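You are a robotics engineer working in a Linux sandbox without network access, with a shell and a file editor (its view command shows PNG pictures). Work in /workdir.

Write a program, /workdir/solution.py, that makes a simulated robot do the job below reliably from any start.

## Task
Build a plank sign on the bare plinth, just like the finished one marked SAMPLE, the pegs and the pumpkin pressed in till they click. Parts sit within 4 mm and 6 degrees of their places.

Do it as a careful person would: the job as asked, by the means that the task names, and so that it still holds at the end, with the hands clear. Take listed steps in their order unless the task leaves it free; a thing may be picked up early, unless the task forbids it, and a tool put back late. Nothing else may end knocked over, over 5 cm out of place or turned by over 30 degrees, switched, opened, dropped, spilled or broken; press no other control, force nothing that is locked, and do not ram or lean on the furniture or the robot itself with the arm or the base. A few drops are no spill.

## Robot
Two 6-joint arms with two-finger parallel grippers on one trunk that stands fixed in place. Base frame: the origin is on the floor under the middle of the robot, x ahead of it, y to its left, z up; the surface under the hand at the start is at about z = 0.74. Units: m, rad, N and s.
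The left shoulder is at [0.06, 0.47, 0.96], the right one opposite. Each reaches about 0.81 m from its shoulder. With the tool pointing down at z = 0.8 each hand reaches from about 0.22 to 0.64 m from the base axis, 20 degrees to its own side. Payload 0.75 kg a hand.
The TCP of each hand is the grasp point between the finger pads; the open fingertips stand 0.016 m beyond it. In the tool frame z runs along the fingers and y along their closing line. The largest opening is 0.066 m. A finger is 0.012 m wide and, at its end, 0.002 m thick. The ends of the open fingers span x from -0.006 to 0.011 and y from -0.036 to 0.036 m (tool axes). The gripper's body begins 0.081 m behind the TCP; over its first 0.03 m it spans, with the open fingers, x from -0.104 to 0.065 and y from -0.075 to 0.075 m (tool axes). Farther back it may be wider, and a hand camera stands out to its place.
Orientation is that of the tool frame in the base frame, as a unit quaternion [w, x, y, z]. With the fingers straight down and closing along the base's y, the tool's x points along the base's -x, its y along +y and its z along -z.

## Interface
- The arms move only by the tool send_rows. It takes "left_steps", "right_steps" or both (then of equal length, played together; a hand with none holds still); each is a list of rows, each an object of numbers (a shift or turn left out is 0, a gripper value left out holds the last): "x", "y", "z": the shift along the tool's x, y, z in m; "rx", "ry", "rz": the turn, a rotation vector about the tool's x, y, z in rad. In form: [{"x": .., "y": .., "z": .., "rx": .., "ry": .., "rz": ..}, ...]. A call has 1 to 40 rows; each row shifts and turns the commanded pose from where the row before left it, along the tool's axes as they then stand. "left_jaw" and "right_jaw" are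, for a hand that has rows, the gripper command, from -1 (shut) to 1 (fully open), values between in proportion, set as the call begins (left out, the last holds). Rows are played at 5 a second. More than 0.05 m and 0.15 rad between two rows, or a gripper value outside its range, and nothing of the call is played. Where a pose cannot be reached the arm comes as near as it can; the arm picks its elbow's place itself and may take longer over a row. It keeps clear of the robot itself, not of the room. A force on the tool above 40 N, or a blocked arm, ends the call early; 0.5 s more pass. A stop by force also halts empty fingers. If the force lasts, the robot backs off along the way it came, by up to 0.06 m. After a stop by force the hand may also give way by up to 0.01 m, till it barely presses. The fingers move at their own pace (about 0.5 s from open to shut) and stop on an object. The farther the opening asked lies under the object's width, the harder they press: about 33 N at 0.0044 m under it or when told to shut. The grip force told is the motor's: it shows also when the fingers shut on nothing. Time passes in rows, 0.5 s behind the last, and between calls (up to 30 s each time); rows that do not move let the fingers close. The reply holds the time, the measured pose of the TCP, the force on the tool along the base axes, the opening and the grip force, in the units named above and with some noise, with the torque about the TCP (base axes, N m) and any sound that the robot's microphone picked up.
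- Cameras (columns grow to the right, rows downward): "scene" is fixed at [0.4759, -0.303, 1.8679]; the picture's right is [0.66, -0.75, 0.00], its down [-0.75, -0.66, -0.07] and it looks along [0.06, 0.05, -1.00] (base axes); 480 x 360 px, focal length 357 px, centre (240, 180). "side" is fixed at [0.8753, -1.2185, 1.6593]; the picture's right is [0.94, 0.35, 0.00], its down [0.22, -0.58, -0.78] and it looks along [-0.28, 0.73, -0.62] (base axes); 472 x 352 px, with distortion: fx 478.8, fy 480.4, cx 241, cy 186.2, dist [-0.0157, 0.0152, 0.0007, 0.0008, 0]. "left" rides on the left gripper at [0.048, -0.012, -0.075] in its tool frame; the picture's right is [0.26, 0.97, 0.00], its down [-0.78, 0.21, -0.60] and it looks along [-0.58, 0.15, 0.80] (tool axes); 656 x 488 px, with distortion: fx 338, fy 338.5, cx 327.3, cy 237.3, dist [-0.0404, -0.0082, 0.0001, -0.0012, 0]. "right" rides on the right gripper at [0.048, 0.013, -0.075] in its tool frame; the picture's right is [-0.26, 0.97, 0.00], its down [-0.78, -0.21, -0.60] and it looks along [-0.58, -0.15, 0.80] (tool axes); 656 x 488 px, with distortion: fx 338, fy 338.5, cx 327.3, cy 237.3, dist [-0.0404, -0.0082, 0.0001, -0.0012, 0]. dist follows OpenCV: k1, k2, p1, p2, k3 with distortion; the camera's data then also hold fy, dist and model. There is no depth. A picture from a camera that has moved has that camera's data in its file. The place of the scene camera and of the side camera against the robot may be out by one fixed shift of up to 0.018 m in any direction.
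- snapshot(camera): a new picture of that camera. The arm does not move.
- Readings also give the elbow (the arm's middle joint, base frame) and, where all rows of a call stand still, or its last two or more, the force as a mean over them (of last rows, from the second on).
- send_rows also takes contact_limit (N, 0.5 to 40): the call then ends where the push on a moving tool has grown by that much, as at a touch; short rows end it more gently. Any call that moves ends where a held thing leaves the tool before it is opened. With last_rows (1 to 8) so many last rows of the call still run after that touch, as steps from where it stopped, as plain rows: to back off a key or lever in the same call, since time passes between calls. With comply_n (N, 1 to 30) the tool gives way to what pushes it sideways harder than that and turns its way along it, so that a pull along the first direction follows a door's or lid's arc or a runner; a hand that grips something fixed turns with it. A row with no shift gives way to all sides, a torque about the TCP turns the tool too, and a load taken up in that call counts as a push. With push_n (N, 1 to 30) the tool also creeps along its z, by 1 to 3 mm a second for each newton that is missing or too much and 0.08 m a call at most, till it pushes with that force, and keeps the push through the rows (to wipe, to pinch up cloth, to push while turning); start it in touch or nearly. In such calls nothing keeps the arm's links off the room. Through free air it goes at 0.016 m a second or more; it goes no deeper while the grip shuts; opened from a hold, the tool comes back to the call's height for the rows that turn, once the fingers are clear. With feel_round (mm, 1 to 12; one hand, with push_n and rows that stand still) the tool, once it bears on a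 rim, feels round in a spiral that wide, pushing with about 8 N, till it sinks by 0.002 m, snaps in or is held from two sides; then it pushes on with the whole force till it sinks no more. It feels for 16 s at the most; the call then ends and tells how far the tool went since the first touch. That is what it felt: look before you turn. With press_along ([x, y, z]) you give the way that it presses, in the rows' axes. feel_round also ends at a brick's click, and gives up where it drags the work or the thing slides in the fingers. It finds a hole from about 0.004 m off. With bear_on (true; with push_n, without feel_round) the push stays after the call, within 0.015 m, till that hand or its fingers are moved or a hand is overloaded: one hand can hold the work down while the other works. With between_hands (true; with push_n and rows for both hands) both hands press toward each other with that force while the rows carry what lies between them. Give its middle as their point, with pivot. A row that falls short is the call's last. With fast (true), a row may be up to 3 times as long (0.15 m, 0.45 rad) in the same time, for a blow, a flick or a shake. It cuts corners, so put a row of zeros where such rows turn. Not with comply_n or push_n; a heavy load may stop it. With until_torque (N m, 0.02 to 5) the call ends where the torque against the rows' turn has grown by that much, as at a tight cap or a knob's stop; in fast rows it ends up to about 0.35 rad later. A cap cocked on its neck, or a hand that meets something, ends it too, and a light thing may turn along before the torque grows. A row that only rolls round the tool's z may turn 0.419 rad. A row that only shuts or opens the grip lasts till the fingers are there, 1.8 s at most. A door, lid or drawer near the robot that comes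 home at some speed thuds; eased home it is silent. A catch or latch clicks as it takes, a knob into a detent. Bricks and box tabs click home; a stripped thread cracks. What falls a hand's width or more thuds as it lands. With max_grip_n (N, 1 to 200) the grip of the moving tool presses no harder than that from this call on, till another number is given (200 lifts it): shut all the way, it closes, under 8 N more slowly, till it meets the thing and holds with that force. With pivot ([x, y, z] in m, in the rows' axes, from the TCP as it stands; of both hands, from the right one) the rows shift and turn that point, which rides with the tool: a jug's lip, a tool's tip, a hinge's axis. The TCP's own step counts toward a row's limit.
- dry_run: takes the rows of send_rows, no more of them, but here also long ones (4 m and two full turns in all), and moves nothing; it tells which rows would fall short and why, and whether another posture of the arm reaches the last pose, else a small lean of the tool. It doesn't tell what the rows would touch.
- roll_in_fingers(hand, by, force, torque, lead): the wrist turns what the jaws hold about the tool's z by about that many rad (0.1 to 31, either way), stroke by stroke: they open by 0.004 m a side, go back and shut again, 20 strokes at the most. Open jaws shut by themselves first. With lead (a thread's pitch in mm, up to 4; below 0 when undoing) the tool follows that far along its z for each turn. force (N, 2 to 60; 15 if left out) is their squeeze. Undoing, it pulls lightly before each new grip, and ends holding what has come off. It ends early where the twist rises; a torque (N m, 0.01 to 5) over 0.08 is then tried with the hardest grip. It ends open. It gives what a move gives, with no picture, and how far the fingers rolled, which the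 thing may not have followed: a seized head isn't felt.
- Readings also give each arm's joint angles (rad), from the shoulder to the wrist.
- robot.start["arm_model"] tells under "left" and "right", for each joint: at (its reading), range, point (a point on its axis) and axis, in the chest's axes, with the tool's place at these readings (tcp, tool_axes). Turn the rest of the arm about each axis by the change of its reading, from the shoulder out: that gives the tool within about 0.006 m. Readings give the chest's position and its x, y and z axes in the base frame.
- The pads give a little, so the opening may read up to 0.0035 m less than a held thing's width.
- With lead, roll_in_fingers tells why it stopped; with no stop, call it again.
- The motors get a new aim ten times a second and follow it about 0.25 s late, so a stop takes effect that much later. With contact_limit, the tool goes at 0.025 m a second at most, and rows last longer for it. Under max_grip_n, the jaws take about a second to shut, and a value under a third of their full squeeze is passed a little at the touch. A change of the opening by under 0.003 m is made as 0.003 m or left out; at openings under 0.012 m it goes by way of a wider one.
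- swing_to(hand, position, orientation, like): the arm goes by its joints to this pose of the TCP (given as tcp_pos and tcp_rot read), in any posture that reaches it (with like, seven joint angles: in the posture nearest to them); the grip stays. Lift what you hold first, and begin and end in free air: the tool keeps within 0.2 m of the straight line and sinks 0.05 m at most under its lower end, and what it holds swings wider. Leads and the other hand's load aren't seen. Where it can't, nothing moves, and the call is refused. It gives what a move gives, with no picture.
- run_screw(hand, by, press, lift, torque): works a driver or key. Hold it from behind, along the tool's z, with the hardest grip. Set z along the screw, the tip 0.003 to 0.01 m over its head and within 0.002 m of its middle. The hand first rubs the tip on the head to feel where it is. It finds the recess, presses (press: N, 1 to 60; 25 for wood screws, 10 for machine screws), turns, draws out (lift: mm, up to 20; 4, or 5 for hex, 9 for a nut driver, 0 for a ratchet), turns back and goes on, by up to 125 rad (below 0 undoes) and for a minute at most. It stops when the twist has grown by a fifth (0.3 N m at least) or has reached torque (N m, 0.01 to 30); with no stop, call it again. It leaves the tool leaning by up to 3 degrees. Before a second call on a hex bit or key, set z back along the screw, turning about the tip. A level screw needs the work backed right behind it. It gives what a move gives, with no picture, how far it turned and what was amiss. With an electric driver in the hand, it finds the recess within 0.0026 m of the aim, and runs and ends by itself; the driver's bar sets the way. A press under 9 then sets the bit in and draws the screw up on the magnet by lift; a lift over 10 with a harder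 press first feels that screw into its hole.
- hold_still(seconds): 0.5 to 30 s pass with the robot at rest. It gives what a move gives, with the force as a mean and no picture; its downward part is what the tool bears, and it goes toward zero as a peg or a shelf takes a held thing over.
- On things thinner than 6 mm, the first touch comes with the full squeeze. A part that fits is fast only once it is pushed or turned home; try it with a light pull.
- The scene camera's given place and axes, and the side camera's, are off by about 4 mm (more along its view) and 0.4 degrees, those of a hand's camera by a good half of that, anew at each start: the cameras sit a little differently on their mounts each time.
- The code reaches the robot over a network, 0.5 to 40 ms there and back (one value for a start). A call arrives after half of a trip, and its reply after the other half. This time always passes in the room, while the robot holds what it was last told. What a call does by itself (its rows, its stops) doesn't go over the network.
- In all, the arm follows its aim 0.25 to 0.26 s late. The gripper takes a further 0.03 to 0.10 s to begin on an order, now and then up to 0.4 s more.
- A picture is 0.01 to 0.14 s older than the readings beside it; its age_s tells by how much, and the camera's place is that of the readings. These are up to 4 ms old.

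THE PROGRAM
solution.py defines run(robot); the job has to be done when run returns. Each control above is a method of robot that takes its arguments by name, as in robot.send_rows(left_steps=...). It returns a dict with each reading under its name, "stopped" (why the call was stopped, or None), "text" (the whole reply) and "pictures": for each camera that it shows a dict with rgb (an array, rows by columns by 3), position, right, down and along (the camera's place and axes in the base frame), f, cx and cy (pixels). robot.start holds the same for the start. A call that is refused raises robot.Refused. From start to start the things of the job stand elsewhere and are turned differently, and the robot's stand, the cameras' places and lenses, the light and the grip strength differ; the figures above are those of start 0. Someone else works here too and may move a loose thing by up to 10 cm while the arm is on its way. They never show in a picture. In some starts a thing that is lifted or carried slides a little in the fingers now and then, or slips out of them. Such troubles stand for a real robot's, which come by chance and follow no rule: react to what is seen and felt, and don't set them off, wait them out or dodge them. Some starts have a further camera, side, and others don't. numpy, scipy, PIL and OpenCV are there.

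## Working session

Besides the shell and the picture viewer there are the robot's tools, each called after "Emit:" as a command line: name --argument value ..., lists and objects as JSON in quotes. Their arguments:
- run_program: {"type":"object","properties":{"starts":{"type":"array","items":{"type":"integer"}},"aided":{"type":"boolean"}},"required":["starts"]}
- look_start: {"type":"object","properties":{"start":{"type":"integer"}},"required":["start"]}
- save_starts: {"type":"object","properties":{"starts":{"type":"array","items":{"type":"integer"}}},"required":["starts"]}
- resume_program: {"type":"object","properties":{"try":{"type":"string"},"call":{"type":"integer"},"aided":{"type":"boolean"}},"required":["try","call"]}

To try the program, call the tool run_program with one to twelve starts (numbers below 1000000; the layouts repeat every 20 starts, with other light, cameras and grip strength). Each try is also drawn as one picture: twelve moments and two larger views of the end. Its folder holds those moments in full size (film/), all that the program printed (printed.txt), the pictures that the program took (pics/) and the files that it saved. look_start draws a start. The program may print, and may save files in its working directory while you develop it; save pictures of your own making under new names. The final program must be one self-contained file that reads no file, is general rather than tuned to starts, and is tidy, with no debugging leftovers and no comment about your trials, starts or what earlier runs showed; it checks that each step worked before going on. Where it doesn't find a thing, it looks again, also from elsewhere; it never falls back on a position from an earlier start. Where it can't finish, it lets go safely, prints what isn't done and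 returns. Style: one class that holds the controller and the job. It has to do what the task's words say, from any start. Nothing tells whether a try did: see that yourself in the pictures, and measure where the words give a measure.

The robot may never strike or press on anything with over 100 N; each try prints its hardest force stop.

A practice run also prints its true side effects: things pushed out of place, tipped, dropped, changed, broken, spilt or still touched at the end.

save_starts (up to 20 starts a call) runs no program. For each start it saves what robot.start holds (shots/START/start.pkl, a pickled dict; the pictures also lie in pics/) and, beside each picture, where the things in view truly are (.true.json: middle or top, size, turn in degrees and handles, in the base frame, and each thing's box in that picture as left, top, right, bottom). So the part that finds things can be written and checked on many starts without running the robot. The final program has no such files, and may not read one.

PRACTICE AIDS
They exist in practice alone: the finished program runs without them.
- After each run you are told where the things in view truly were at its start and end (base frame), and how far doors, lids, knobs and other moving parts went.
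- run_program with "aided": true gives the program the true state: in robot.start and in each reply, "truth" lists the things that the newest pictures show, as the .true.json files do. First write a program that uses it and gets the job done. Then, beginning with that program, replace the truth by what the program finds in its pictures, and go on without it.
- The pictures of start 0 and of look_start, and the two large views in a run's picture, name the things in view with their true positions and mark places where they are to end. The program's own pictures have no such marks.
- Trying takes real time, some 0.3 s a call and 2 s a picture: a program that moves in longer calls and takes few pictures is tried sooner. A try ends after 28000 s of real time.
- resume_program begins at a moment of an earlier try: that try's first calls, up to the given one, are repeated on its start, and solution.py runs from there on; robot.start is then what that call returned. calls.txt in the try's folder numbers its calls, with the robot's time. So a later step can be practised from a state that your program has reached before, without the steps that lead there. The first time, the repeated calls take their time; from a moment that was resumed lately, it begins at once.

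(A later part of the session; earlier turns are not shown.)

```bash
cd /workdir; cat src/i_handling.py
```

```text
    # ------------------------------------------------------------ taking and leaving

    def take_hold(self, plan):
        """Looks at a thing from just before the grasp, then closes in and shuts the fingers."""
        thing, hand, hold = plan.thing, plan.hand, plan.hold
        expected = self.where(thing) @ plan.way
        self.make_way(hand, self.solve(hand, [expected] + [T @ hold.T for T in plan.poses]))
        self.look_from(hand, self.solve(hand, expected @ hold.back), hold.gape)
        if not thing.fits and not self.confirm(thing, hand):
            self.lose(thing)
        T = self.where(thing) @ plan.way
        if np.linalg.norm(untwist(inv(expected) @ T) * (1, 1, 1, 0.05, 0.05, 0.05)) > 0.012:
            raise Trouble(f"the {thing.name} has shifted")
        self.jaws(hand, hold.gape)
        self.travel(hand, self.solve(hand, T @ hold.back))
        for part, within in ((0.45, 0.003), (0, 0.0018)):
            self.settle(hand, between(T, T @ hold.back, part), hold.pinch, within, tries=3)
        if thing.form is PLANK:
            self.tip_plank(thing, hand, hold)
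        self.jaws(hand, 0)
        if not self.grips(hand, hold):
            self.let_go(hand, hold)
            thing.misses += 1
            if thing.misses % 2 == 0:
                thing.home = None
                self.lose(thing)
            self.doubt(thing, TUMBLE if thing.form.pieces else NUDGE / 3, shift(self.where(thing)[:3, 3]))
            raise Trouble(f"the grasp missed the {thing.name}")

    def tip_plank(self, plank, hand, hold):
        """Moves the open fingers to where a standing plank will lean when they shut, so that they don't jerk it."""
        T, pinch = self.where(plank), move(hold.T, hold.pinch)
        _, across, up = (inv(T) @ self.tool(hand))[:3, 1]
        lean = turn(np.arctan(up / across) * X, 0.003 * Z)
        step = move(T @ lean, pinch) - move(T, pinch)
        if np.linalg.norm(step) > 0.002:
            self.steer(hand, [shift(step) @ self.tool(hand)], 0.003, tremble=8)
            plank.value = plank.value @ lean

    def grips(self, hand, hold):
        return abs(self.arms[hand].width - hold.width + 0.002) < 0.003 + 0.13 * hold.width

    def grab(self, plan):
        """Takes hold of a thing, which from then on rides with the hand."""
        thing, hand, hold, arm = plan.thing, plan.hand, plan.hold, self.arms[plan.hand]
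        if thing.form.pieces:
            self.rename(thing, plan.way @ inv(hold.T))
            plan.way = hold.T
        self.take_hold(plan)
        inside = inv(self.tool(hand)) @ self.where(thing)
        pinch = move(inside @ hold.T, hold.pinch)
        inside = shift(0, -pinch[1], 0) @ turn(swing((inside @ hold.T)[:3, 1], Y), pinch) @ inside
        self.put(thing, self.tool(hand) @ inside, SLIP + thing.form.roll, hand, self.tool(hand) @ shift(pinch))
        arm.held, arm.hold, thing.seated = thing, hold, False

    def pick(self, plan):
        lift = self.lift_of(plan.thing)
        self.grab(plan)
        self.steer(plan.hand, [shift(0, 0, lift) @ self.tool(plan.hand)], 0.008)

    def let_go(self, hand, hold):
        """Opens the fingers and backs off."""
        self.jaws(hand, hold.gape)
        self.steer(hand, [self.tool(hand) @ hold.back], 0.01)

    def release(self, thing, T, spread, parent=None):
        """Lets go of a thing, which is expected to come to rest at T."""
        hand, arm = thing.parent, self.arms[thing.parent]
        self.put(thing, T, spread, parent)
        arm.held = None
        self.let_go(hand, arm.hold)

    def posture_for(self, thing, T):
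        return self.solve(thing.parent, T @ inv(thing.value))

    def guide(self, thing, poses, step=0.004, force=0, point=(0, 0, 0), tremble=8):
        """Moves a held thing through poses, perhaps pushing down with one of its points."""
        push = (-force * Z, move(thing.value, point)) if force else None
        self.steer(thing.parent, [T @ inv(thing.value) for T in poses], step, tremble, push)

    def align(self, thing, T, point=(0, 0, 0), **how):
        return self.settle(thing.parent, T @ inv(thing.value), move(thing.value, point), **how)

    def miss(self, thing, T, point=(0, 0, 0)):
        """How far a point of a thing is from where it would be at pose T."""
        return move(self.where(thing), point) - move(T, point)

    def held_goal(self, thing, task):
        """The easiest goal at which the hand has room with a thing as it sits in the fingers, or None."""
        hold = Record(**{**vars(self.arms[thing.parent].hold), "T": inv(thing.value)})
        planes = self.obstacles(but=[thing])
        goals = (self.choose_goal(thing.parent, thing, hold, task, planes, spare=spare)[1] for spare in (0, -0.003))
        return next((goal for goal in goals if goal is not None), None)

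    def hover(self, thing, task):
        """Carries a held thing to over the easiest goal, and down to it; that goal, or None."""
        hand, goal = thing.parent, self.held_goal(thing, task)
        if goal is not None:
            planes, T = self.obstacles(but=[thing]), shift(0, 0, task.rise) @ goal
            highs = [self.posture_for(thing, shift(0, 0, more) @ T) for more in (0.035, 0.02, 0.01, 0)]
            self.travel(hand, next((q for q in highs if strain(q) < 4 and self.room(hand, q, planes) > 0), highs[-1]))
            self.guide(thing, [T], 0.01, tremble=4)
            self.arms[hand].free_at = self.tool(hand)[2, 3] - 0.005
        return goal

    def lowest(self, thing, goal, height):
        """The pose nearest to a goal to which the hand has room to lower a part from a height."""
        hand = thing.parent
        planes, width = self.obstacles(but=[thing], arm=OTHER[hand]), self.arms[hand].hold.gape
        for lower in np.r_[np.arange(height, 0.002, -0.003), 0]:
            if self.room(hand, self.posture_for(thing, shift(0, 0, lower) @ goal), planes, width) < 0:
                break
            height = lower
        return shift(0, 0, height) @ goal

    def park(self, thing, way, limit=None):
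        """Moves a part off the plinth's way, or to where it can go on from at less than a cost."""
        task, holds = self.parking(thing, way), None
        if thing.form.pieces:
            self.rename(thing, turn(np.arctan2(*self.where(thing)[2, 1::-1]) * Z))
            holds = rough_grasps(thing.form, self.where(thing))
        task.extra[task.extra > (limit or HOPELESS)] = np.inf
        for _ in range(8):
            plan = self.plan(thing, task, holds)
            if plan is None:
                break
            if limit is None or self.plan(thing, self.task(thing), start=plan.poses[0]):
                self.pick(plan)
                return self.lay_down(thing, task)
            task.extra[np.abs(task.goals - plan.poses[0])[:, :3].max((1, 2)) < 0.05] = np.inf
            task.extra[np.linalg.norm((task.goals - plan.poses[0])[:, :3, 3], axis=1) < 0.07] += 0.5
        raise Blocked(f"the {thing.name} can't be moved to a better place")

    def lay_down(self, thing, task=None):
        """Lays a held part on the table, as a task has it or else in any way that the grasp allows."""
        def tasks():
            if task:
                yield task
            for rest in thing.form.rests[:1] + [grounded(thing.form, pose(self.where(thing)[:3, :3]))]:
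                yield self.parking(thing, [self.where(self.plinth)], rest, sink=0.015)

        goal = next((goal for goal in (self.hover(thing, each) for each in tasks()) if goal is not None), None)
        if goal is None:
            raise Trouble(f"there is no place to lay the {thing.name} down")
        low = self.lowest(thing, goal, 0.015)
        self.align(thing, shift(0, 0, 0.008) @ low, within=0.003, tries=2)
        self.guide(thing, [low], force=1, tremble=0)
        self.release(thing, goal, TUMBLE if thing.form.pieces else NUDGE / 3)

    def set_down(self, thing):
        """Lowers a held part straight down as far as there is room, and lets go."""
        hand, T = thing.parent, self.where(thing)
        planes, load = self.obstacles(but=[thing], arm=OTHER[hand]), (thing.form, thing.value)
        for _ in range(80):
            if self.room(hand, self.posture_for(thing, shift(0, 0, -0.005) @ T), planes, load=load) > 0:
                T = shift(0, 0, -0.005) @ T
        self.attempt(self.guide, thing, [T], 0.01)
        self.release(thing, T, TUMBLE)

    def drag(self, way):
        """Pulls the plinth by a socket's wall along as much of its way as one grasp allows."""
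        plan = self.plan_drag(way)
        if plan is None:
            raise Trouble("no hand can pull the plinth")
        hand = plan.hand
        self.take_hold(plan)
        inside = inv(self.tool(hand)) @ self.where(self.plinth)
        self.steer(hand, [T @ inv(inside) for T in plan.poses], 0.01, push=(-1.5 * Z, plan.hold.pinch))
        T = self.tool(hand) @ inside
        self.put(self.plinth, flat(*T[:2, 3], yaw_of(T)), (0.006, 0.006, 0.0002, 0.001, 0.001, 0.06))
        self.let_go(hand, plan.hold)
        if not self.confirm(self.plinth, hand):
            self.lose(self.plinth)

    def draw_rack(self):
        """Pulls the plank rack a little closer, once, if a plank in it is hard to reach."""
        self.need(self.plank_rack)
        plan = not self.rack_drawn and self.plan_rack()
        if plan:
            step = shift((plan.poses[0] - self.where(plan.thing))[:3, 3])
            self.take_hold(plan)
            self.rack_drawn = True
            self.steer(plan.hand, [step @ self.tool(plan.hand)], 0.004, push=(-4 * Z, plan.hold.pinch))
            self.put(self.plank_rack, step @ self.where(self.plank_rack), (0.006, 0.006, 0.0002, 0.001, 0.001, 0.05))
            self.let_go(plan.hand, plan.hold)
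            if not self.confirm(self.plank_rack, plan.hand):
                self.lose(self.plank_rack)

    # ------------------------------------------------------------ setting parts in

    def watch(self, thing, partners, points, goal, within):
        """Measures points of a held part against the things they go into, with the other hand's camera."""
        hand, view, seen = thing.parent, None, [False] * (1 + len(partners))
        self.doubt(thing, SLIP, self.tool(hand))
        start = self.where(thing)
        avoid = [self.posture_for(thing, T) for T in (start, between(start, goal, 0.5), goal)]

        def drift():
            return np.vstack([self.drift(thing, partner, point)[:2] for partner, point in zip(partners, points)])

        for _ in range(3):
            view = self.look(OTHER[hand], [thing] + partners, move(start, np.mean(points, 0)), (0.17, 0.23, 0.3, 0.4),
                             avoid=avoid, unlike=view, drift=drift()) or view
            seen = [before or view and other.fits for before, other in zip(seen, [thing] + partners)]
            if all(seen) and self.scatter(drift()) < within:
                break
        for other, fitted in zip(partners, seen[1:]):
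            if not fitted and not self.confirm(other, OTHER[hand]) and other.fits is False:
                self.lose(other)
        if not seen[0]:
            raise Trouble(f"the {thing.name} can't be made out in the hand")

    def glance(self, thing, base):
        """Measures a held part anew, with the other hand's camera as it stands."""
        self.doubt(thing, (SLIP + thing.form.roll) / 5, self.tool(thing.parent))
        for other in [base] + [self.rail] * 2 * (thing.form is PEG):
            self.doubt(other, NUDGE / 20, self.where(other))
        self.study(self.snap(OTHER[thing.parent]))

    def line_up(self, thing, T, within):
        """Brings a long part to a pose, again if it is seen to have slid in the fingers."""
        for _ in range(3):
            self.align(thing, T, within=within, lever=0.08)
            before = self.where(thing)
            self.glance(thing, self.plinth)
            if thing.fits is False:
                break
            if np.linalg.norm(untwist(inv(before) @ self.where(thing)) * (1, 1, 1, 0.02, 0.1, 0.1)) < 0.0015:
                return
        raise Trouble(f"the {thing.name} doesn't keep still in the hand")

    def tap(self, thing, top, point):
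        """Comes down with a point of a held part on where its hole should be, and follows it as it sinks."""
        def sunk():
            return -self.miss(thing, top, point)[2]

        if thing.form.pieces:
            self.guide(thing, [shift(0, 0, 0.005) @ top, shift(0, 0, -0.006) @ top], 0.002, tremble=0)
            for force in (3, 6, 9):
                if sunk() > 0.0075 or force > 3 and sunk() < 0.001:
                    break
                self.guide(thing, [shift(0, 0, -sunk() - 0.003) @ top], 0.002, force, point)
        else:
            self.guide(thing, [shift(0, 0, 0.005) @ top, top], 0.002, tremble=0)
            self.guide(thing, [top], 0.002, 3.5, point, tremble=0)
            if 0.0015 < sunk() < 0.004:
                self.guide(thing, [shift(0, 0, -0.002) @ self.where(thing)], 0.002, 3.5, point, tremble=4)

    def tap_in(self, thing, base, goal, point, depth, enough):
        """Taps a point of a part on its hole till it sinks deep enough, each time nearer to where the hole is seen.

        If that doesn't find the hole, the taps spread round it. Returns the goal where it went in.
        """
        aim, place = np.zeros(3), inv(self.where(base)) @ goal
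        self.align(thing, shift(0, 0, depth + 0.008) @ goal, point, within=0.0015, tries=2)
        for count in range(14):
            self.tap(thing, shift(aim + depth * Z) @ goal, point)
            self.glance(thing, base)
            goal = self.where(base) @ place
            miss = self.miss(thing, goal, point)
            if miss[2] < depth - enough:
                return shift(miss * (0.7, 0.7, 0)) @ goal
            spread = 0.0009 * np.sqrt(max(0, count - 1)) * np.array([np.cos(2.4 * count), np.sin(2.4 * count), 0])
            aim = np.clip(aim - 0.4 * (miss - spread) * (1, 1, 0), -0.005, 0.005)
        raise Trouble(f"the {thing.name} doesn't find its hole")

    def seat_post(self, post, goal):
        place = inv(self.where(self.plinth)) @ goal
        self.watch(post, [self.plinth], [-TENON * Z], goal, 0.0006)
        goal = self.tap_in(post, self.plinth, self.where(self.plinth) @ place, -TENON * Z, TENON, 0.004)
        self.guide(post, [goal], 0.004, 2, -TENON * Z, tremble=4)
        self.guide(post, [goal], tremble=0)
        self.release(post, self.where(self.plinth) @ place, (0.0004, 0.0004, 0.002, 0.01, 0.01, 0.02), self.plinth)

    def bridge(self, goal, x):
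        """A goal moved to lie centred between two points, one at x in each post's top."""
        ends = [move(self.where(post), (x, 0, POST_TOP)) for post in self.posts]
        along = (ends[1] - ends[0]) * (1, 1, 0)
        aside = (np.mean(ends, 0) - goal[:3, 3]) * (1, 1, 0)
        return shift(aside) @ turn(swing(goal[:3, 0], along * np.sign(along @ goal[:3, 0])), goal[:3, 3]) @ goal

    def seat_plank(self, plank, goal):
        """Dips one end into its groove, then the other, and lowers the plank as far as the hand can go."""
        place = inv(self.where(self.plinth)) @ goal
        depth = PLINTH_TOP + POST_TOP - place[2, 3]
        self.watch(plank, self.posts, [-PLANK_HALF * X, PLANK_HALF * X], shift(0, 0, max(0, depth - 0.12)) @ goal, 0.0012)
        goal = self.bridge(self.where(self.plinth) @ place, 0)

        def dipped(end, inset, height):
            return goal @ shift(-end * inset, 0, depth + height) @ turn(0.07 * end * Y, end * PLANK_HALF * X)

        end = min((-1, 1), key=lambda end: strain(self.posture_for(plank, dipped(end, 0, 0.004))))
        self.line_up(plank, dipped(end, 0.0035, 0.006), 0.0015)
        self.guide(plank, [dipped(end, 0.0035, -0.008), dipped(end, -0.002, -0.008),
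                           goal @ shift(0.002 * end, 0, depth - 0.012), goal @ shift(0, 0, depth - 0.025)], 0.003)
        if self.miss(plank, goal)[2] > depth - 0.018:
            raise Trouble("the plank missed its grooves")
        self.guide(plank, [self.lowest(plank, goal, depth - 0.025)], 0.008)
        plank.form = PLANK
        self.release(plank, goal, (0.001, 0.0005, 0.001, 0.01, 0.005, 0.004), self.plinth)

    def seat_rail(self, rail, goal):
        place = inv(self.where(self.plinth)) @ goal
        self.watch(rail, self.posts, [move(inv(goal), self.middle(post)) * X for post in self.posts], goal, 0.0009)
        goal = self.bridge(self.where(self.plinth) @ place, POST_HOLE)
        self.line_up(rail, shift(0, 0, 0.006) @ goal, 0.001)
        self.guide(rail, [goal], 0.002, tremble=0)
        self.guide(rail, [goal], 0.002, 1, tremble=0)
        self.release(rail, goal, (0.0015, 0.0015, 0.0005, 0.005, 0.003, 0.015), self.plinth)

    def seat_knob(self, thing, goal):
        """Leads a peg's or the pumpkin's tip into each hole on its way, and presses it home."""
        shaft, tip = thing.form.depth, thing.form.tip * Z
        holes = [(self.plinth, (*PUMPKIN_AT, PLINTH_TOP), shaft, 0.007)]
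        if thing.form is PEG:
            post = min(self.posts, key=lambda post: np.linalg.norm(self.middle(post) - goal[:3, 3]))
            end = np.sign(move(inv(self.where(self.rail)), goal[:3, 3])[0])
            holes = [(self.rail, (end * PEG_X, 0, 0), shaft, 0.007),
                     (post, (POST_HOLE, 0, POST_TOP), shaft - 2 * RAIL_HALF, 0.0015)]
        self.watch(thing, [hole[0] for hole in holes], [tip] * len(holes), goal, 0.0007)
        if self.held_goal(thing, Record(**{**vars(self.task(thing)), "goals": goal[None]})) is None:
            raise Trouble(f"the fingers have no room with the {thing.name} as it is held")
        self.sounds.clear()
        for base, hole, depth, enough in holes:
            goal = shift((move(self.where(base), hole) - goal[:3, 3]) * (1, 1, 0)) @ goal
            goal = self.tap_in(thing, base, goal, tip, depth, enough)
        self.press_home(thing, goal)

    def clicked(self):
        return [sound for sound in self.sounds if sound in ("snap", "pop")][-1:] == ["snap"]

    def press_home(self, thing, goal):
        """Presses ever harder, and in the end with a wiggle, till the part clicks.

        A peg is left in its hole even without a click: wedged there, it would draw the post out.
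        """
        for count, force in enumerate((4, 8, 12, 15, 18, 21, 23, 23)):
            height = self.miss(thing, goal)[2]
            if self.clicked() or height < -0.005:
                break
            wiggle = 0.0015 * (count > 4) * np.array([np.cos(2.4 * count), np.sin(2.4 * count), 0])
            self.guide(thing, [shift(wiggle + max(0, height - 0.004) * Z) @ goal], 0.003, force)
        if self.clicked() or thing.form is PEG:
            reached = shift(0, 0, self.miss(thing, goal)[2]) @ goal
            self.guide(thing, [reached], 0.003, 3, tremble=0)
            self.release(thing, goal if self.clicked() else reached, PLAY / 2, self.plinth)
        thing.seated = self.clicked()
        if not thing.seated:
            raise Trouble(f"the {thing.name} doesn't click")
```

```bash
cd /workdir; cat src/e_seeing.py
```

```text
    # ------------------------------------------------------------ seeing

    def snap(self, camera):
        return self.view_of(camera, self.robot.snapshot(camera=camera)["pictures"][camera])

    def view_of(self, camera, picture):
        view = Record(camera=camera, lens=picture, rgb=np.float32(picture["rgb"]), edges={}, tint=None)
        if camera in HANDS:
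            arm = self.arms[camera]
            self.note(camera, camera_pose(picture) @ inv(arm.camera))
            view.q, view.width = arm.q, arm.width
        return view

    def outline(self, view, things, spacing=5):
        """Points on the things' visible edges, and how the unknowns move them in the picture."""
        lens, (C, moves_eye), blinds, columns = view.lens, self.eye(view), self.blinds(view), []
        for owner, thing in enumerate(things):
            T, moves_thing = self.locate(thing)
            M = inv(C) @ T
            points, steps, edge, slop = contour(thing.form, inv(M)[:3, 3])
            pixels = project(lens, move(M, points))
            along = project(lens, move(M, points + steps)) - pixels
            length = np.linalg.norm(along, axis=1) * in_picture(lens, move(M, points))
            run = np.cumsum(length)
            keep = np.flatnonzero(run // spacing > (run - length) // spacing)
            keep = keep[~hidden(C[:3, 3], move(T, points[keep]), blinds)] if len(keep) else keep
            if len(keep):
                near = move(M, points[keep])
                flow = np.stack([project(lens, near + 1e-5 * axis) - pixels[keep] for axis in (X, Y, Z)], -1) * 1e5
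                levers = np.where(slop[keep, None] > ROUGH, M[:3, 3], near)
                rows = np.concatenate([flow, np.cross(levers[:, None], flow)], -1)
                columns.append((pixels[keep], unit(along[keep])[:, ::-1] * (1, -1),
                                rows @ (adjoint(inv(C)) @ (moves_thing - moves_eye)),
                                slop[keep] * lens["f"] / near[:, 2],
                                np.bincount(edge[keep])[edge[keep]], np.full(len(keep), owner)))
        if not columns:
            return None
        pixels, normals, flow, slop, fellows, owner = map(np.concatenate, zip(*columns))
        owned = np.eye(len(things))[owner]
        outward = ((pixels - owned @ (owned.T @ pixels / np.maximum(owned.sum(0), 1)[:, None])) * normals).sum(1)
        return Record(pixels=pixels, normals=normals, flow=flow, slop=slop, owner=owner,
                      swell=0.4 * np.sign(outward)[:, None] * owned,
                      across=np.einsum("ni,nij->nj", normals, flow),
                      weight=1 / ((0.35 ** 2 + slop ** 2) * np.maximum(1, fellows * spacing / 18)))

    def snap_to_edges(self, view, marks):
        """The likely change of the unknowns that lays an outline on the picture's edges."""
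        some = self.rng.permutation(len(marks.pixels))[:250]
        values, vectors = np.linalg.eigh(self.cov)
        root = vectors * np.sqrt(np.maximum(values, 0))
        _, sizes, ways = np.linalg.svd(marks.across[some] @ root / np.sqrt(len(some)), full_matrices=False)
        if sizes[0] < 1.2:
            return np.zeros(len(self.cov))
        ways = root @ ways[sizes > 0.6].T
        flow, sizes = marks.flow[some] @ ways, sizes[sizes > 0.6]
        slant = np.round(np.arctan2(*marks.normals[some].T[::-1]) / np.pi * 8).astype(int) % 8
        best, spread = np.zeros(len(sizes)), np.ones(len(sizes))
        for blur in (6, 2) if sizes[0] > 6 else (2,):
            strength = self.edge_strength(view, blur)

            def score(guesses):
                at = np.round(marks.pixels[some] + np.einsum("nij,mj->mni", flow, guesses)).astype(int)
                at = np.clip(at, 0, np.subtract(strength.shape[1::-1], 1))
                return strength[at[..., 1], at[..., 0], slant].mean(1) * np.exp(-0.01 * (guesses ** 2).sum(1))

            best = climb(score, best, spread, self.rng, 3000 if blur == 6 else 1000)[0]
            spread = np.minimum(1, 4 / sizes)
        return ways @ best

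    @staticmethod
    def edge_strength(view, blur):
        if not view.edges:
            view.edges[0] = edge_maps(view.rgb)
        if blur not in view.edges:
            smooth = cv2.GaussianBlur(view.edges[0], (0, 0), blur)
            view.edges[blur] = smooth - cv2.blur(smooth, (8 * blur + 1,) * 2)
        return view.edges[blur]

    def fit(self, view, things, search=True):
        """Updates the estimate by one picture; for each thing, its points and the share that fit."""
        before, marks = self.memory(), self.outline(view, things)
        if marks is None or len(marks.pixels) < 8:
            return np.zeros(len(things), int), np.zeros(len(things))
        identity = np.eye(len(self.cov))
        change = self.snap_to_edges(view, marks) if search else np.zeros(len(identity))
        for reach in (5, 3, 2):
            self.recall(before, change)
            marks = self.outline(view, things) or marks
            offsets, power = find_edges(view.rgb, marks.pixels, marks.normals, reach + 1)
            offsets = offsets + (marks.across @ change)[:, None]
            scale, each = (reach / 3 + marks.slop)[:, None], np.arange(len(power))
            for _ in range(4):
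                miss = offsets - (marks.across @ change)[:, None]
                nearness = 1 / (1 + (miss / scale) ** 2)
                chosen = each, (np.sqrt(power) * nearness).argmax(1)
                told = weighed(marks, marks.weight * (power[chosen] > 0) * nearness[chosen] ** 2)
                gain = told @ marks.across @ self.cov
                change = self.cov @ np.linalg.solve(identity + gain, told @ offsets[chosen])
        self.recall(before, change)
        self.cov -= self.cov @ np.linalg.solve(identity + gain, gain)
        self.cov = (self.cov + self.cov.T) / 2
        fitting = (power[chosen] > 0) & (np.abs(miss[chosen]) < 0.9 + 1.2 * marks.slop)
        count, fitted, whole = (np.bincount(marks.owner, weights, len(things))
                                for weights in (None, fitting / (0.5 + marks.slop), 1 / (0.5 + marks.slop)))
        return count, fitted / np.maximum(whole, 1e-9)

    def tint_of(self, view):
        """The picture's tints against the table's."""
        if view.tint is None:
            tint = tints(view.rgb)
            spots = self.free_spots(view, 0.015)
            if len(spots) < 30:
                spots = self.free_spots(view, 0.004)
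            if len(spots) >= 30:
                seen = sample(tint, project(view.lens, move(inv(self.eye(view)[0]), spots)))
                self.grounds[view.camera] = np.median(seen[seen[:, 0] <= np.percentile(seen[:, 0], 60)], 0)
            view.tint = tint - self.grounds.get(view.camera, self.grounds["scene"])
        return view.tint

    def shown(self, view, points):
        """Those of the points that a picture shows, as far as known things tell."""
        C = self.eye(view)[0]
        points = points[in_picture(view.lens, move(inv(C), points))]
        return points[~hidden(C[:3, 3], points, self.blinds(view))] if len(points) else points

    def tints_at(self, view, points):
        points = move(inv(self.eye(view)[0]), self.shown(view, points))
        return sample(self.tint_of(view), project(view.lens, points)) if len(points) else points

    def free_spots(self, view, pitch):
        spots = itertools.product(np.arange(0.2, 0.95, pitch), np.arange(-0.76, 0.7, pitch), [TABLE])
        return self.shown(view, np.array(list(spots)))

    def stain(self, view, colour):
        """Where a picture shows a colour that no known thing accounts for."""
        image, C = likeness(self.tint_of(view), colour), inv(self.eye(view)[0])
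        for thing in self.present():
            points = move(C @ self.where(thing), thing.form.cloud)
            plain = thing.form.solids[0].colour in {DARK, TAN} - {colour} and thing is not self.sample
            if not plain and points[:, 2].min() > 0.02:
                cv2.fillConvexPoly(image, cv2.convexHull(np.int32(project(view.lens, points) + 0.5)), 0)
        return image

    def candidates(self, view, parts, spots, count):
        """Likely (score, x, y, yaw) of a thing that rests like this, by its colours alone."""
        C, groups = inv(self.eye(view)[0]), probes(parts, self.rng)
        maps = {colour: self.stain(view, colour) for colour in {group[0] for group in groups}}

        def score(guesses):
            turned = np.exp(1j * guesses[:, 2:])
            total = 0
            for colour, points, weights in groups:
                at = turned * (points[:, 0] + 1j * points[:, 1]) + guesses[:, :1] + 1j * guesses[:, 1:2]
                at = np.stack([at.real, at.imag, np.broadcast_to(TABLE + points[:, 2], at.shape)], -1)
                total = total + sample(maps[colour], project(view.lens, move(C, at))) @ weights
            return total

        colour, points, _ = groups[0]
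        size = np.ptp(points, axis=0).max()
        around = spots[:, None] + (0, 0, points[:, 2].mean()) + 0.12 * size * np.array([0 * X, X, Y, -X, -Y])
        spots = spots[sample(maps[colour], project(view.lens, move(C, around))).mean(1) > 0.15][:, :2]
        if not len(spots):
            return []
        guesses = np.c_[np.repeat(spots, 24, 0), np.tile(np.arange(24) * np.pi / 12, len(spots))]
        marks, found = np.concatenate([score(part) for part in np.array_split(guesses, 1 + len(guesses) // 5000)]), []
        for _ in range(count):
            start = guesses[marks.argmax()]
            best, mark = climb(score, start, (0.006, 0.006, 0.12), self.rng, 300, 3)
            found.append((mark, *best))
            apart = np.hypot(*(guesses[:, :2] - start[:2]).T) > max(0.03, 0.2 * size)
            marks[~apart & (np.abs(wrap(guesses[:, 2] - start[2])) < 0.7)] = -9
        return sorted(found, reverse=True)

    def family(self, thing):
        return [thing] + [other for other in self.things if other.known and other.parent is thing]

    def find(self, view, thing):
        """Searches a picture for a thing that rests on the table, with all it carries."""
        family = self.family(thing)
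        places = [np.eye(4)] + [other.value for other in family[1:]]
        spots, crowded = self.free_spots(view, 0.008), 0.04 * sum(member.seated for member in family)
        options = [(0.45, thing.value)] if thing.value[2, 3] > 0 else []
        for rest in thing.form.rests:
            parts = [(member.form, rest @ T, member.colour) for member, T in zip(family, places)]
            options += [(mark + crowded, flat(x, y, yaw) @ rest)
                        for mark, x, y, yaw in self.candidates(view, parts, spots, 5)]
        before, tried = self.memory(), []
        for mark, T in sorted(options, key=lambda option: -option[0])[:8]:
            if mark > 0.25:
                self.put(thing, T, (0.009, 0.009, 0.0002, 0.001, 0.001, 0.05))
                count, share = self.fit(view, family)
                tried.append((mark + count @ share / max(count.sum(), 25), self.where(thing)))
                self.recall(before)
        mark, T = max(tried, key=lambda option: option[0], default=(0, None))
        if mark < 1.15:
            thing.known = False
            return False
        if thing is self.plank_rack and T[0, 1] < 0:
            T = T @ turn(np.pi * Z)
        self.put(thing, T, (0.05, 0.05, 0.0002, 0.001, 0.001, 0.2))
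        self.fit(view, family, search=False)
        self.doubt(thing, NUDGE / 4, shift(T[:3, 3]))
        return True

    def try_fit(self, view, things, spread=None, enough=GOOD_FIT):
        """Keeps a fit only if it is good: True, False, or None if too little is in sight."""
        before = self.memory()
        if spread is not None:
            T, parent = self.where(things[0]), things[0].parent
            self.doubt(things[0], spread, self.tool(parent) if parent in HANDS else T if parent else shift(T[:3, 3]))
        count, share = self.fit(view, things)
        if count.sum() >= 14 and count @ share / count.sum() > enough:
            return True
        self.recall(before)
        return False if count.sum() >= 25 else None

    def painted(self, view, plank):
        """Whether a plank's top shows its own colour rather than the rack's."""
        seen = self.tints_at(view, move(self.where(plank), np.linspace(-0.09 * X, 0.09 * X, 40) + (PLANK_HIGH + 0.001) * Z))
        if plank.colour is None or not len(seen):
            return True
        own, rack = (np.linalg.norm((seen - colour)[:, :2], axis=1) for colour in (np.multiply(0.85, plank.colour), TAN))
        return np.mean(own < rack) > 0.5

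    def fit_tipped(self, view, plank):
        """Fits a racked plank, upright or tipped either way in its slot; the answer is that of try_fit."""
        before, tried, misfits = self.memory(), [], 0
        for lean in (0, TIPPED, -TIPPED):
            plank.value = plank.home[1] @ turn(lean * X, 0.004 * Z)
            self.doubt(plank, LEAN, self.where(plank))
            (count,), (share,) = self.fit(view, [plank])
            if count >= 14 and share > FAIR_FIT and self.painted(view, plank):
                tried.append((share, self.memory()))
            misfits += count >= 25
            self.recall(before)
        if tried:
            self.recall(max(tried, key=lambda option: option[0])[1])
        return bool(tried) if tried or misfits == 3 else None

    def study(self, view):
        """Updates the estimate by a picture and notes, for each thing in sight, whether it fits."""
        apart = [thing for thing in self.present() if thing.form.pieces or thing.parent in HANDS]
        rigid = self.present(but=apart + [self.sample])
        before = self.memory()
        count, share = self.fit(view, rigid)
        strays = []
        for thing, points, part in zip(rigid, count, share):
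            thing.fits = True if points >= 14 and part > GOOD_FIT else None
            members = [among(other, self.family(thing)) for other in rigid]
            if points and part < GOOD_FIT or count[members] @ share[members] < GOOD_FIT * count[members].sum():
                strays.append(thing)
        if strays:
            self.recall(before)
            good = [thing for thing in rigid if not among(thing, strays) and not among(thing.parent, strays)]
            if not self.try_fit(view, good):
                for thing in good:
                    thing.fits = None
        for thing in sorted(strays, key=lambda stray: stray.parent is not None):
            if thing.parent is None:
                family = [other for other in rigid if among(other, self.family(thing))]
                enough = 0.55 if thing is self.plank_rack else GOOD_FIT
                thing.fits = self.try_fit(view, family, NUDGE) or self.try_fit(view, [thing], NUDGE, enough)
            elif thing.parent.fits is False:
                thing.fits = False
            elif thing.parent is self.plank_rack:
                thing.fits = self.try_fit(view, [thing]) or self.fit_tipped(view, thing)
            else:
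                thing.fits = (self.try_fit(view, [thing]) or self.try_fit(view, [thing], PLAY)
                              or self.try_fit(view, [thing], enough=FAIR_FIT))
        for thing in apart:
            thing.fits = None if thing.parent == view.camera else self.try_fit(view, [thing])
            if thing.fits is False and thing.parent in HANDS:
                thing.fits = (self.try_fit(view, [thing], SLIDE + 2 * thing.form.roll)
                              or self.try_fit(view, [thing], enough=FAIR_FIT))
            elif thing.fits is False:
                thing.fits = self.try_fit(view, [thing], PLAY if thing.seated else TUMBLE / 2)
        return view

    def resting_poses(self, view, thing, spots):
        """How a part may rest at these spots, by its colours, the likeliest first."""
        options = [(mark, flat(x, y, yaw) @ rest) for rest in thing.form.rests
                   for mark, x, y, yaw in self.candidates(view, [(thing.form, rest, thing.colour)], spots, 3)]
        return [T for mark, T in sorted(options, key=lambda option: -option[0]) if mark > 0.2]

    def triangulate(self, views, thing, spots):
        """Guesses at a peg or the pumpkin over these spots, however it leans, from its colours in several views."""
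        def matches(points, body, blur=1):
            maps = [likeness(self.tint_of(view), body.colour) for view in views]
            maps = [cv2.GaussianBlur(image, (0, 0), blur) - cv2.blur(image, (6 * blur + 19,) * 2) for image in maps]
            return np.array([sample(image, project(view.lens, move(inv(self.eye(view)[0]), points)))
                             for image, view in zip(maps, views)])

        form, axes, found = thing.form, unit(self.rng.normal(size=(600, 3))), [Z]
        heads = spots[:, None] + np.outer(np.arange(0.012, 0.07, 0.003), Z)
        marks = np.maximum(matches(heads, form.solids[0], int(800 * form.radius)), 0.01).prod(0)
        head = heads[marks >= 0.85 * marks.max()].mean(0)
        axes = axes[head[2] + form.tip * axes[:, 2] > TABLE - 0.005]
        marks = sum(matches(head + axes[:, None] * np.linspace(*body.points[:2, 2], 7)[1:-1, None], body).mean((0, 2))
                    for body in form.solids[1:])
        for axis in axes[np.argsort(-marks)]:
            if len(found) < 5 and (np.dot(found, axis) < 0.85).all():
                found.append(axis)
        return [shift(head) @ turn(swing(Z, axis)) for axis in found]

    def cover(self, views, thing, poses):
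        """For each pose of a long part, one near it, leaning or not, that covers its colour in all the views."""
        body, beads = thing.form.solids[0], self.rng.permutation(thing.form.beads)[:80]
        middle, size = body.points.mean(0), np.ptp(body.points, axis=0)
        edges = beads[:, :3] - middle
        points = np.vstack([0.85 * edges, edges + 0.005 * (beads[:, 6:9] + beads[:, 9:12])])
        maps = [(view.lens, inv(self.eye(view)[0]), self.stain(view, thing.colour or body.colour)) for view in views]
        for T in poses:
            def score(guesses):
                at = move(T, middle + guesses[:, None, :3] + points @ Rotation.from_rotvec(-guesses[:, 3:]).as_matrix())
                shown = sum(sample(image, project(lens, move(C, at))) for lens, C, image in maps) / len(maps)
                return shown @ np.repeat([1, -0.6], 80) / 80 - 30 * np.maximum(0, TABLE - at[:, :80, 2].min(1))

            best = climb(score, np.zeros(6), np.r_[[0.015] * 3, 0.15 + 0.5 * (size > 0.1)], self.rng, 2000, 8)[0]
            yield T @ shift(best[:3]) @ turn(best[3:], middle)

    def fit_part(self, views, thing, spots):
        """Settles on the guess at a loose part that fits all the views best."""
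        before, tried, planes = self.memory(), [], self.obstacles(but=[thing])
        poses = [T for view in views for T in self.resting_poses(view, thing, spots)[:3]]
        poses += self.triangulate(views, thing, spots) if thing.form.pieces else list(self.cover(views, thing, poses))
        spread = TUMBLE if thing.form.pieces else TUMBLE / 2
        for T in poses:
            self.put(thing, T, 0 * spread)
            for k, view in enumerate(views + views):
                self.doubt(thing, spread / 6 if k else spread, shift(self.middle(thing)))
                self.fit(view, [thing])
            count, share = np.hstack([self.fit(view, [thing], search=False) for view in views])
            colours = np.mean([self.colour_match(view, thing) for view in views])
            sunk = max(0, -0.003 - gap(thing.form, self.where(thing), planes))
            if count.sum() >= 25 and count @ share / count.sum() > GOOD_FIT and colours > 0.3 and sunk < 0.006:
                tried.append((count @ share / count.sum() + colours + np.log(count.sum()) / 4 - 50 * sunk, self.memory()))
            self.recall(before)
        if tried:
            self.recall(max(tried, key=lambda option: option[0])[1])
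        return bool(tried)

    def colour_match(self, view, thing):
        """How well the middle of a thing's bodies shows the colours they should have."""
        M, marks = inv(self.eye(view)[0]) @ self.where(thing), []
        for body in thing.form.solids:
            middle = body.points.mean(0)
            points = move(M, middle + 0.5 * (body.points - middle))
            tint = sample(self.tint_of(view), project(view.lens, points))
            marks.append(likeness(tint, thing.colour or body.colour).mean())
        return np.average(marks, weights=[2, 2, 1][:len(marks)])

    def read_groove(self, view, post):
        """Turns the estimate of a standing post to the quarter whose groove fits; whether that was clear."""
        upright, votes, post.form = post.value, np.zeros(4), POST
        for quarter in range(4):
            post.value = upright @ turn(quarter * np.pi / 2 * Z)
            marks = self.outline(view, [post], spacing=3)
            if marks is not None:
                offsets, power = find_edges(view.rgb, marks.pixels, marks.normals, 2.5)
                votes[quarter] = (2 * ((power > 0) & (np.abs(offsets) < 1)).any(1) - 1) @ marks.weight
        post.value = upright
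        self.rename(post, turn(votes.argmax() * np.pi / 2 * Z))
        post.form = POST if votes.max() - np.sort(votes)[-2] > 70 else PLAIN_POST
        return post.form is POST

    def rename(self, thing, symmetry):
        """Swaps a thing's pose for one in which it looks much the same."""
        thing.value, A = thing.value @ symmetry, adjoint(inv(symmetry))
        self.cov[thing.slot] = A @ self.cov[thing.slot]
        self.cov[:, thing.slot] = self.cov[:, thing.slot] @ A.T
```

```bash
cd /workdir; cp -r src src_ctx10_start; cat dev/build.sh; cat dev/t.py | head -20; python dev/t.py; (time timeout 500 python dev/mock.py 1 0 16 18 10) 2>&1 | tail -30
```

```text
#!/bin/bash
# build.sh [experiment.py] -> solution.py (debug build); without argument the final build
cd /workdir
if [ -n "$1" ]; then cat src/[a-y]_*.py dev/dbg.py "$1" > solution.py; else cat src/[a-z]_*.py > solution.py; fi
python -c "import ast;ast.parse(open('/workdir/solution.py').read())" && wc -l solution.py
import sys,json,glob,pickle,time,os
sys.path.insert(0,'/workdir/dev')
src=''.join(open(f).read() for f in sorted(glob.glob('/workdir/src/[a-y]_*.py')))
open('/workdir/dev/sol.py','w').write(src)
from sol import *
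from lay import things as truth
from mont import mont
np.set_printoptions(precision=3,suppress=True,linewidth=200)
def load(f):
    p=json.load(open(f[:-4]+'.json')); p['rgb']=cv2.imread(f)[...,::-1].copy(); return p
def draw(b,view,things=None,sc=1,crop=None):
    im=cv2.resize(np.uint8(view.rgb)[...,::-1].copy(),None,fx=sc,fy=sc,interpolation=cv2.INTER_CUBIC)
    m=b.outline(view,things or b.present(),spacing=4 if sc>1 else 6)
    if m is not None:
        o,p=find_edges(view.rgb,m.pixels,m.normals,3); ok=((p>0)&(abs(o)<(.9+1.2*m.slop)[:,None])).any(1)
        for u,k in zip(m.pixels,ok): cv2.circle(im,tuple(((u+.5)*sc).astype(int)),1,(0,255,0) if k else (0,0,255),-1)
    return im
0 ok cpu 70 sim 641 snaps 52 | PARK | PARK | DRAG 20 ->0.35 -0.03 152   plak l c3.0 t20 SKEW20   plak l c1.9 t20 SKEW8 | PARK
16 ok cpu 50 sim 650 snaps 53 | DRAG 14 ->0.31 0.08 92 | PARK   plak l c2.1 t0 SKEW20   plak l c1.1 t0 SKEW8 | PARK
18 ok cpu 74 sim 649 snaps 52 | DRAG 21 ->0.28 0.03 95 | PARK !! the pumpkin is not where it should be !!SEARCH pumpkin | PARK !! the pumpkin can't be moved to a better place | PARK   plak l c2.8 t0 SKEW28   plak l c1.6 t0 SKEW12 | PARK
10 ok cpu 75 sim 648 snaps 52 | PARK | DRAG 30 ->0.27 0.05 90 | DRAG 6 ->0.27 0.02 93 | PARK   plak l c2.2 t0 SKEW20   plak l c1.2 t0 SKEW4

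real	4m29.347s
user	8m5.202s
sys	0m2.601s
```

```bash
cd /workdir; cat dev/dbg.py; cat dev/x2.py dev/x5.py dev/lg.sh
```

```text
# ================================================================ development only
import time as _time, pickle as _pickle, io as _io, traceback as _tb, os as _os
np.set_printoptions(precision=3, suppress=True, linewidth=200)
_FORMS = {k: v for k, v in list(globals().items()) if isinstance(v, Record) and hasattr(v, 'cloud')}
_LOG = []


def L(*a):
    _LOG.append(' '.join(('%.3f' % x) if isinstance(x, (float, np.floating)) else str(x) for x in a))


class _P(_pickle.Pickler):
    def persistent_id(self, o):
        if isinstance(o, Record):
            return next((k for k, v in _FORMS.items() if v is o), None)


class _U(_pickle.Unpickler):
    def persistent_load(self, k):
        return _FORMS[k]


class Spy:
    def __init__(s, robot):
        s.r, s.start, s.Refused, s.n, s.truth, s.t = robot, robot.start, robot.Refused, 0, {}, 0

    def __getattr__(s, name):
        def call(**k):
            s.n += 1
            r = getattr(s.r, name)(**k)
            s.t = r.get('time_s', s.t)
            if r.get('truth'): s.truth = r['truth']
            if r.get('stopped'): L('   STOP', s.n, r['stopped'])
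            if r.get('heard'): L('   HEARD', s.n, r['heard'])
            return r
        return call


def mm(v): return np.round(np.asarray(v) * 1e3, 1)
def err(A, B):
    d = untwist(inv(A) @ B); return '%s mm %s deg' % (mm(d[:3]), np.round(np.degrees(d[3:]), 1))


class Debug(SignBuilder):
    def __init__(self, robot, state=None):
        if state is None:
            super().__init__(Spy(robot))
        else:
            self.robot = Spy(robot); d = _U(open(state, 'rb')).load(); self.robot.n = d.pop('_n'); vars(self).update(d)
            self.take_in(robot.start)
            for a in self.arms.values():
                for k, v in dict(bias=np.zeros(6), give=np.zeros(6), gain=.9).items(): vars(a).setdefault(k, v)

    def save(self, name):
        d = {k: v for k, v in vars(self).items() if k not in ('robot', 'last')}; d['trouble'] = None; d['_n'] = self.robot.n
        d['reading'] = {k: v for k, v in d['reading'].items() if k != 'pictures'}
        with open('ck_%03d_%s.pkl' % (self.robot.n, name), 'wb') as f: _P(f).dump(d)

    def draw(self, view, things=None):
        im = np.uint8(view.rgb)[..., ::-1].copy(); m = self.outline(view, things or self.present(), spacing=6)
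        if m is not None:
            o, p = find_edges(view.rgb, m.pixels, m.normals, 3); ok = ((p > 0) & (abs(o) < (.9 + 1.2 * m.slop)[:, None])).any(1)
            for u, k in zip(m.pixels, ok): cv2.circle(im, tuple((u + .5).astype(int)), 1, (0, 255, 0) if k else (0, 0, 255), -1)
        cv2.imwrite('v%03d_%s.jpg' % (self.robot.n, view.camera), im)

    def study(self, view):
        C = self.eye(view)[0]
        if view.camera != 'scene' and KEEP: self.save('pre'); _pickle.dump((view.camera, view.lens), open('pic_%03d.pkl' % self.robot.n, 'wb'))
        super().study(view)
        d = untwist(inv(C) @ self.eye(view)[0])
        L('  see', self.robot.n, view.camera, 'd %.1fmm %.1fdeg' % (np.linalg.norm(d[:3]) * 1e3, np.degrees(np.linalg.norm(d[3:]))),
          'ok:', sum(t.fits is True for t in self.present()), 'bad:', [t.name for t in self.present() if t.fits is False])
        self.draw(view)
        return view


    def attempt(self, step, *things):
        r = super().attempt(step, *things)
        if not r and self.trouble is not getattr(self, 'last', 0):
            self.last = self.trouble; TROUBLES.append('%d:%s' % (self.robot.n, str(self.trouble)[:70]))
            L('!!', self.robot.n, self.trouble, '@', '>'.join(f.name for f in _tb.extract_tb(self.trouble.__traceback__) if f.name not in ('f', 'attempt')))
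        return r

    def state(self, hand):
        a = self.arms[hand]
        return 'F', np.round(self.reading[hand + '_force']).astype(int), 'lead', np.round(mm(a.sent - a.q - friction(a.q)[0] - a.bias)).astype(int), 'w %.1f' % (a.width * 1e3)

    def guide(self, thing, poses, step=0.004, force=0, point=(0, 0, 0), **k):
        r = super().guide(thing, poses, step, force, point, **k)
        R = self.where(self.plinth)[:3, :3]
        L('  guide', self.robot.n, 'f', force, 'miss', mm(self.miss(thing, poses[-1], point) @ R),
          'rot', np.round(np.degrees(untwist(self.where(thing) @ inv(poses[-1]))[3:] @ R), 1), *self.state(thing.parent))
        if FILM and force < 5 and thing.name in ("plank", "rail"): self.draw(self.snap(OTHER[thing.parent]))
        return r

    def settle(self, hand, T, *a, **k):
        n = self.robot.n; r = super().settle(hand, T, *a, **k)
        L('  settle', self.robot.n, 'tries', self.robot.n - n, 'left %.1f' % (r * 1e3))
        return r

    def jaws(self, hand, width):
        super().jaws(hand, width)
        if width == 0: L('  shut', self.robot.n, 'w %.1f' % (self.arms[hand].width * 1e3), 'grip', self.reading[hand + '_gripper_force'])

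    def watch(self, thing, partners, points, goal, within):
        before = thing.value
        try: super().watch(thing, partners, points, goal, within)
        finally: L('  watch', self.robot.n, 'in hand', err(before, thing.value), 'scatter', [float(mm(self.scatter(self.drift(thing, p, x)[:2]))) for p, x in zip(partners, points)])

    def take_hold(self, plan):
        h = plan.hold
        L('  hold', plan.hand, 'cost %.1f' % getattr(plan, 'cost', 0), 'at', mm(move(h.T, h.pinch)), 'z', np.round(h.T[:3, 2], 2), 'y', np.round(h.T[:3, 1], 2), 'skew %.0f' % np.degrees(np.arcsin(abs((self.where(plan.thing) @ plan.way)[2, 1]))))
        super().take_hold(plan)
        if FILM: self.draw(self.snap(plan.hand))

    def mount(self, thing):
        L('> mount', thing.name, '@%d t=%.0f' % (self.robot.n, self.robot.t)); self.save('mount_' + thing.name)
        super().mount(thing)
        self.true_sign([thing])

    def true_sign(self, things=None):
        T = self.robot.truth; T = T.get('things', []) if isinstance(T, dict) else T
        P = [t for t in T if 'bare' in t['name']]
        for thing in things or []:
            L('  est', thing.name, thing.fits, err(self.nearest_goal(thing), self.where(thing)))
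        if P:
            P = flat(*P[0]['centre'][:2], np.radians(P[0]['yaw']))
            for t in T:
                c = move(inv(P), t['centre'])
                if abs(c[0]) < .14 and abs(c[1]) < .06 and 'bare' not in t['name'] and (things is None or min(np.linalg.norm(self.middle(x) - t['centre']) for x in things) < .025):
                    L('  true', t['name'], np.round(mm(c)), round(np.degrees(wrap(np.radians(t['yaw']) - yaw_of(P)))), t['tilt'])

    def nearest_goal(self, thing):
        W = self.where(thing)
        return min(self.task(thing).goals, key=lambda G: np.linalg.norm((G - W) * (.05, .05, .05, 1)))


KEEP = FILM = False
TROUBLES = []


def traced(name, show=None):
    def f(self, *a, **k):
        t0, n0 = _time.process_time(), self.robot.n
        names = [getattr(x, 'name', x) for x in a if isinstance(x, str) or hasattr(x, 'name')]
        L('>', name, *names, '@%d t=%.0f' % (n0, self.robot.t))
        if name in CHECKPOINTS: self.save(name)
        try:
            r = getattr(SignBuilder, name)(self, *a, **k)
        except Exception as e:
            L('!', name, repr(e)); raise
        if show: L('<', name, show(self, r, *a), 'cpu %.1f' % (_time.process_time() - t0))
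        return r
    if hasattr(SignBuilder, name): setattr(Debug, name, f)


CHECKPOINTS = ('drag', 'draw_near')
for _n in ('survey', 'search', 'sort_planks', 'find_groove', 'draw_near', 'draw_rack', 'drag', 'park', 'pick', 'recover', 'release'):
    traced(_n)
traced('find', lambda s, r, v, t, *a: (r, s.where(t)[:3, 3], round(np.degrees(yaw_of(s.where(t))))))
traced('orient'); traced('at_home', lambda s, r, t: r)
traced('fit_part', lambda s, r, v, t, *a: (r, s.where(t)[:3, 3], s.where(t)[:3, 2]))


def guarded(robot, body, state=None):
    t0 = _time.time(); b = Debug(robot, state)
    try:
        body(b)
    except Exception:
        L(' > '.join(f.name for f in _tb.extract_tb(__import__('sys').exc_info()[2])[2:]), _tb.format_exc().split('\n')[-4:]); print(_tb.format_exc().split('\n')[-2][:200])
    b.save('end'); print(TROUBLES[:12])
    print('calls', b.robot.n, 'sim %.0f real %.0f cpu %.0f' % (b.robot.t, _time.time() - t0, _time.process_time()))
    open('log.txt', 'w').write('\n'.join(_LOG) + '\n')

FILM = False
def run(robot):
    guarded(robot, lambda b: b.run())

FILM = False
def show(b, tag):
    b.robot.snapshot(camera='scene')
    T = b.robot.truth; T = T.get('things', []) if isinstance(T, dict) else T
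    L('TRUE', tag, [(t['name'][-4:], [round(1e3*c, 1) for c in t['centre']], t['tilt']) for t in T if t['centre'][2] > .8 or 'bare' in t['name']])
def body(b):
    show(b, 'start')
    thing = b.pegs[0]
    b.fetch(thing); goal = b.hover(thing, b.task(thing))
    shaft, tip = -thing.form.tip - thing.form.half_height, thing.form.tip * Z
    post = min(b.posts, key=lambda post: np.linalg.norm(b.middle(post) - goal[:3, 3]))
    end = np.sign(move(inv(b.where(b.rail)), goal[:3, 3])[0])
    b.watch(thing, [b.rail, post], [tip] * 2, goal, 0.0007)
    goal = shift((move(b.where(b.rail), (end * PEG_X, 0, 0)) - goal[:3, 3]) * (1, 1, 0)) @ goal
    goal = b.tap_in(thing, b.rail, goal, tip, shaft, 0.0075)
    show(b, 'in rail')
    goal = shift((move(b.where(post), (POST_HOLE, 0, POST_TOP)) - goal[:3, 3]) * (1, 1, 0)) @ goal
    top = shift(0, 0, shaft - 0.016) @ goal
    b.align(thing, shift(0, 0, 0.008) @ top, tip, within=0.0015, tries=2)
    b.tap(thing, top, tip); b.glance(thing, post); show(b, 'tapped')
    for force in (3, 3, 6, 9, 12, 15, 18, 22, 26):
        h = b.miss(thing, goal, tip)[2]
        b.guide(thing, [shift(0, 0, max(0, h - 0.002)) @ goal], 0.002, force, tip, tremble=8)
        b.draw(b.snap(OTHER[thing.parent]))
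        L('HEIGHT', force, mm(b.miss(thing, goal, tip))); show(b, force)
        if 'snap' in b.sounds: break
def run(robot):
    guarded(robot, body, '/workdir/runs/037_start49/ck_131_mount_peg.pkl')
#!/bin/bash
# lg.sh RUN from to : compact log between two call numbers
awk -v a=${2:-0} -v b=${3:-9999} '{ if (match($0, /(@| )[0-9]+ /)) { t=substr($0,RSTART+1,RLENGTH-2); if ($1!="true" && $1!="hold" && $1!="est") n=t+0 } if (n>=a && n<=b) print }' /workdir/runs/$1*/log.txt | grep -v "  see.*bad: \[\]" | sed 's/  */ /g;s/ F \[.*w / w /;s/\[ /[/g;s/\. / /g;s/\.\]/]/g'
```

```bash
cd /workdir; dev/build.sh dev/x2.py
```

```text
2534 solution.py
```

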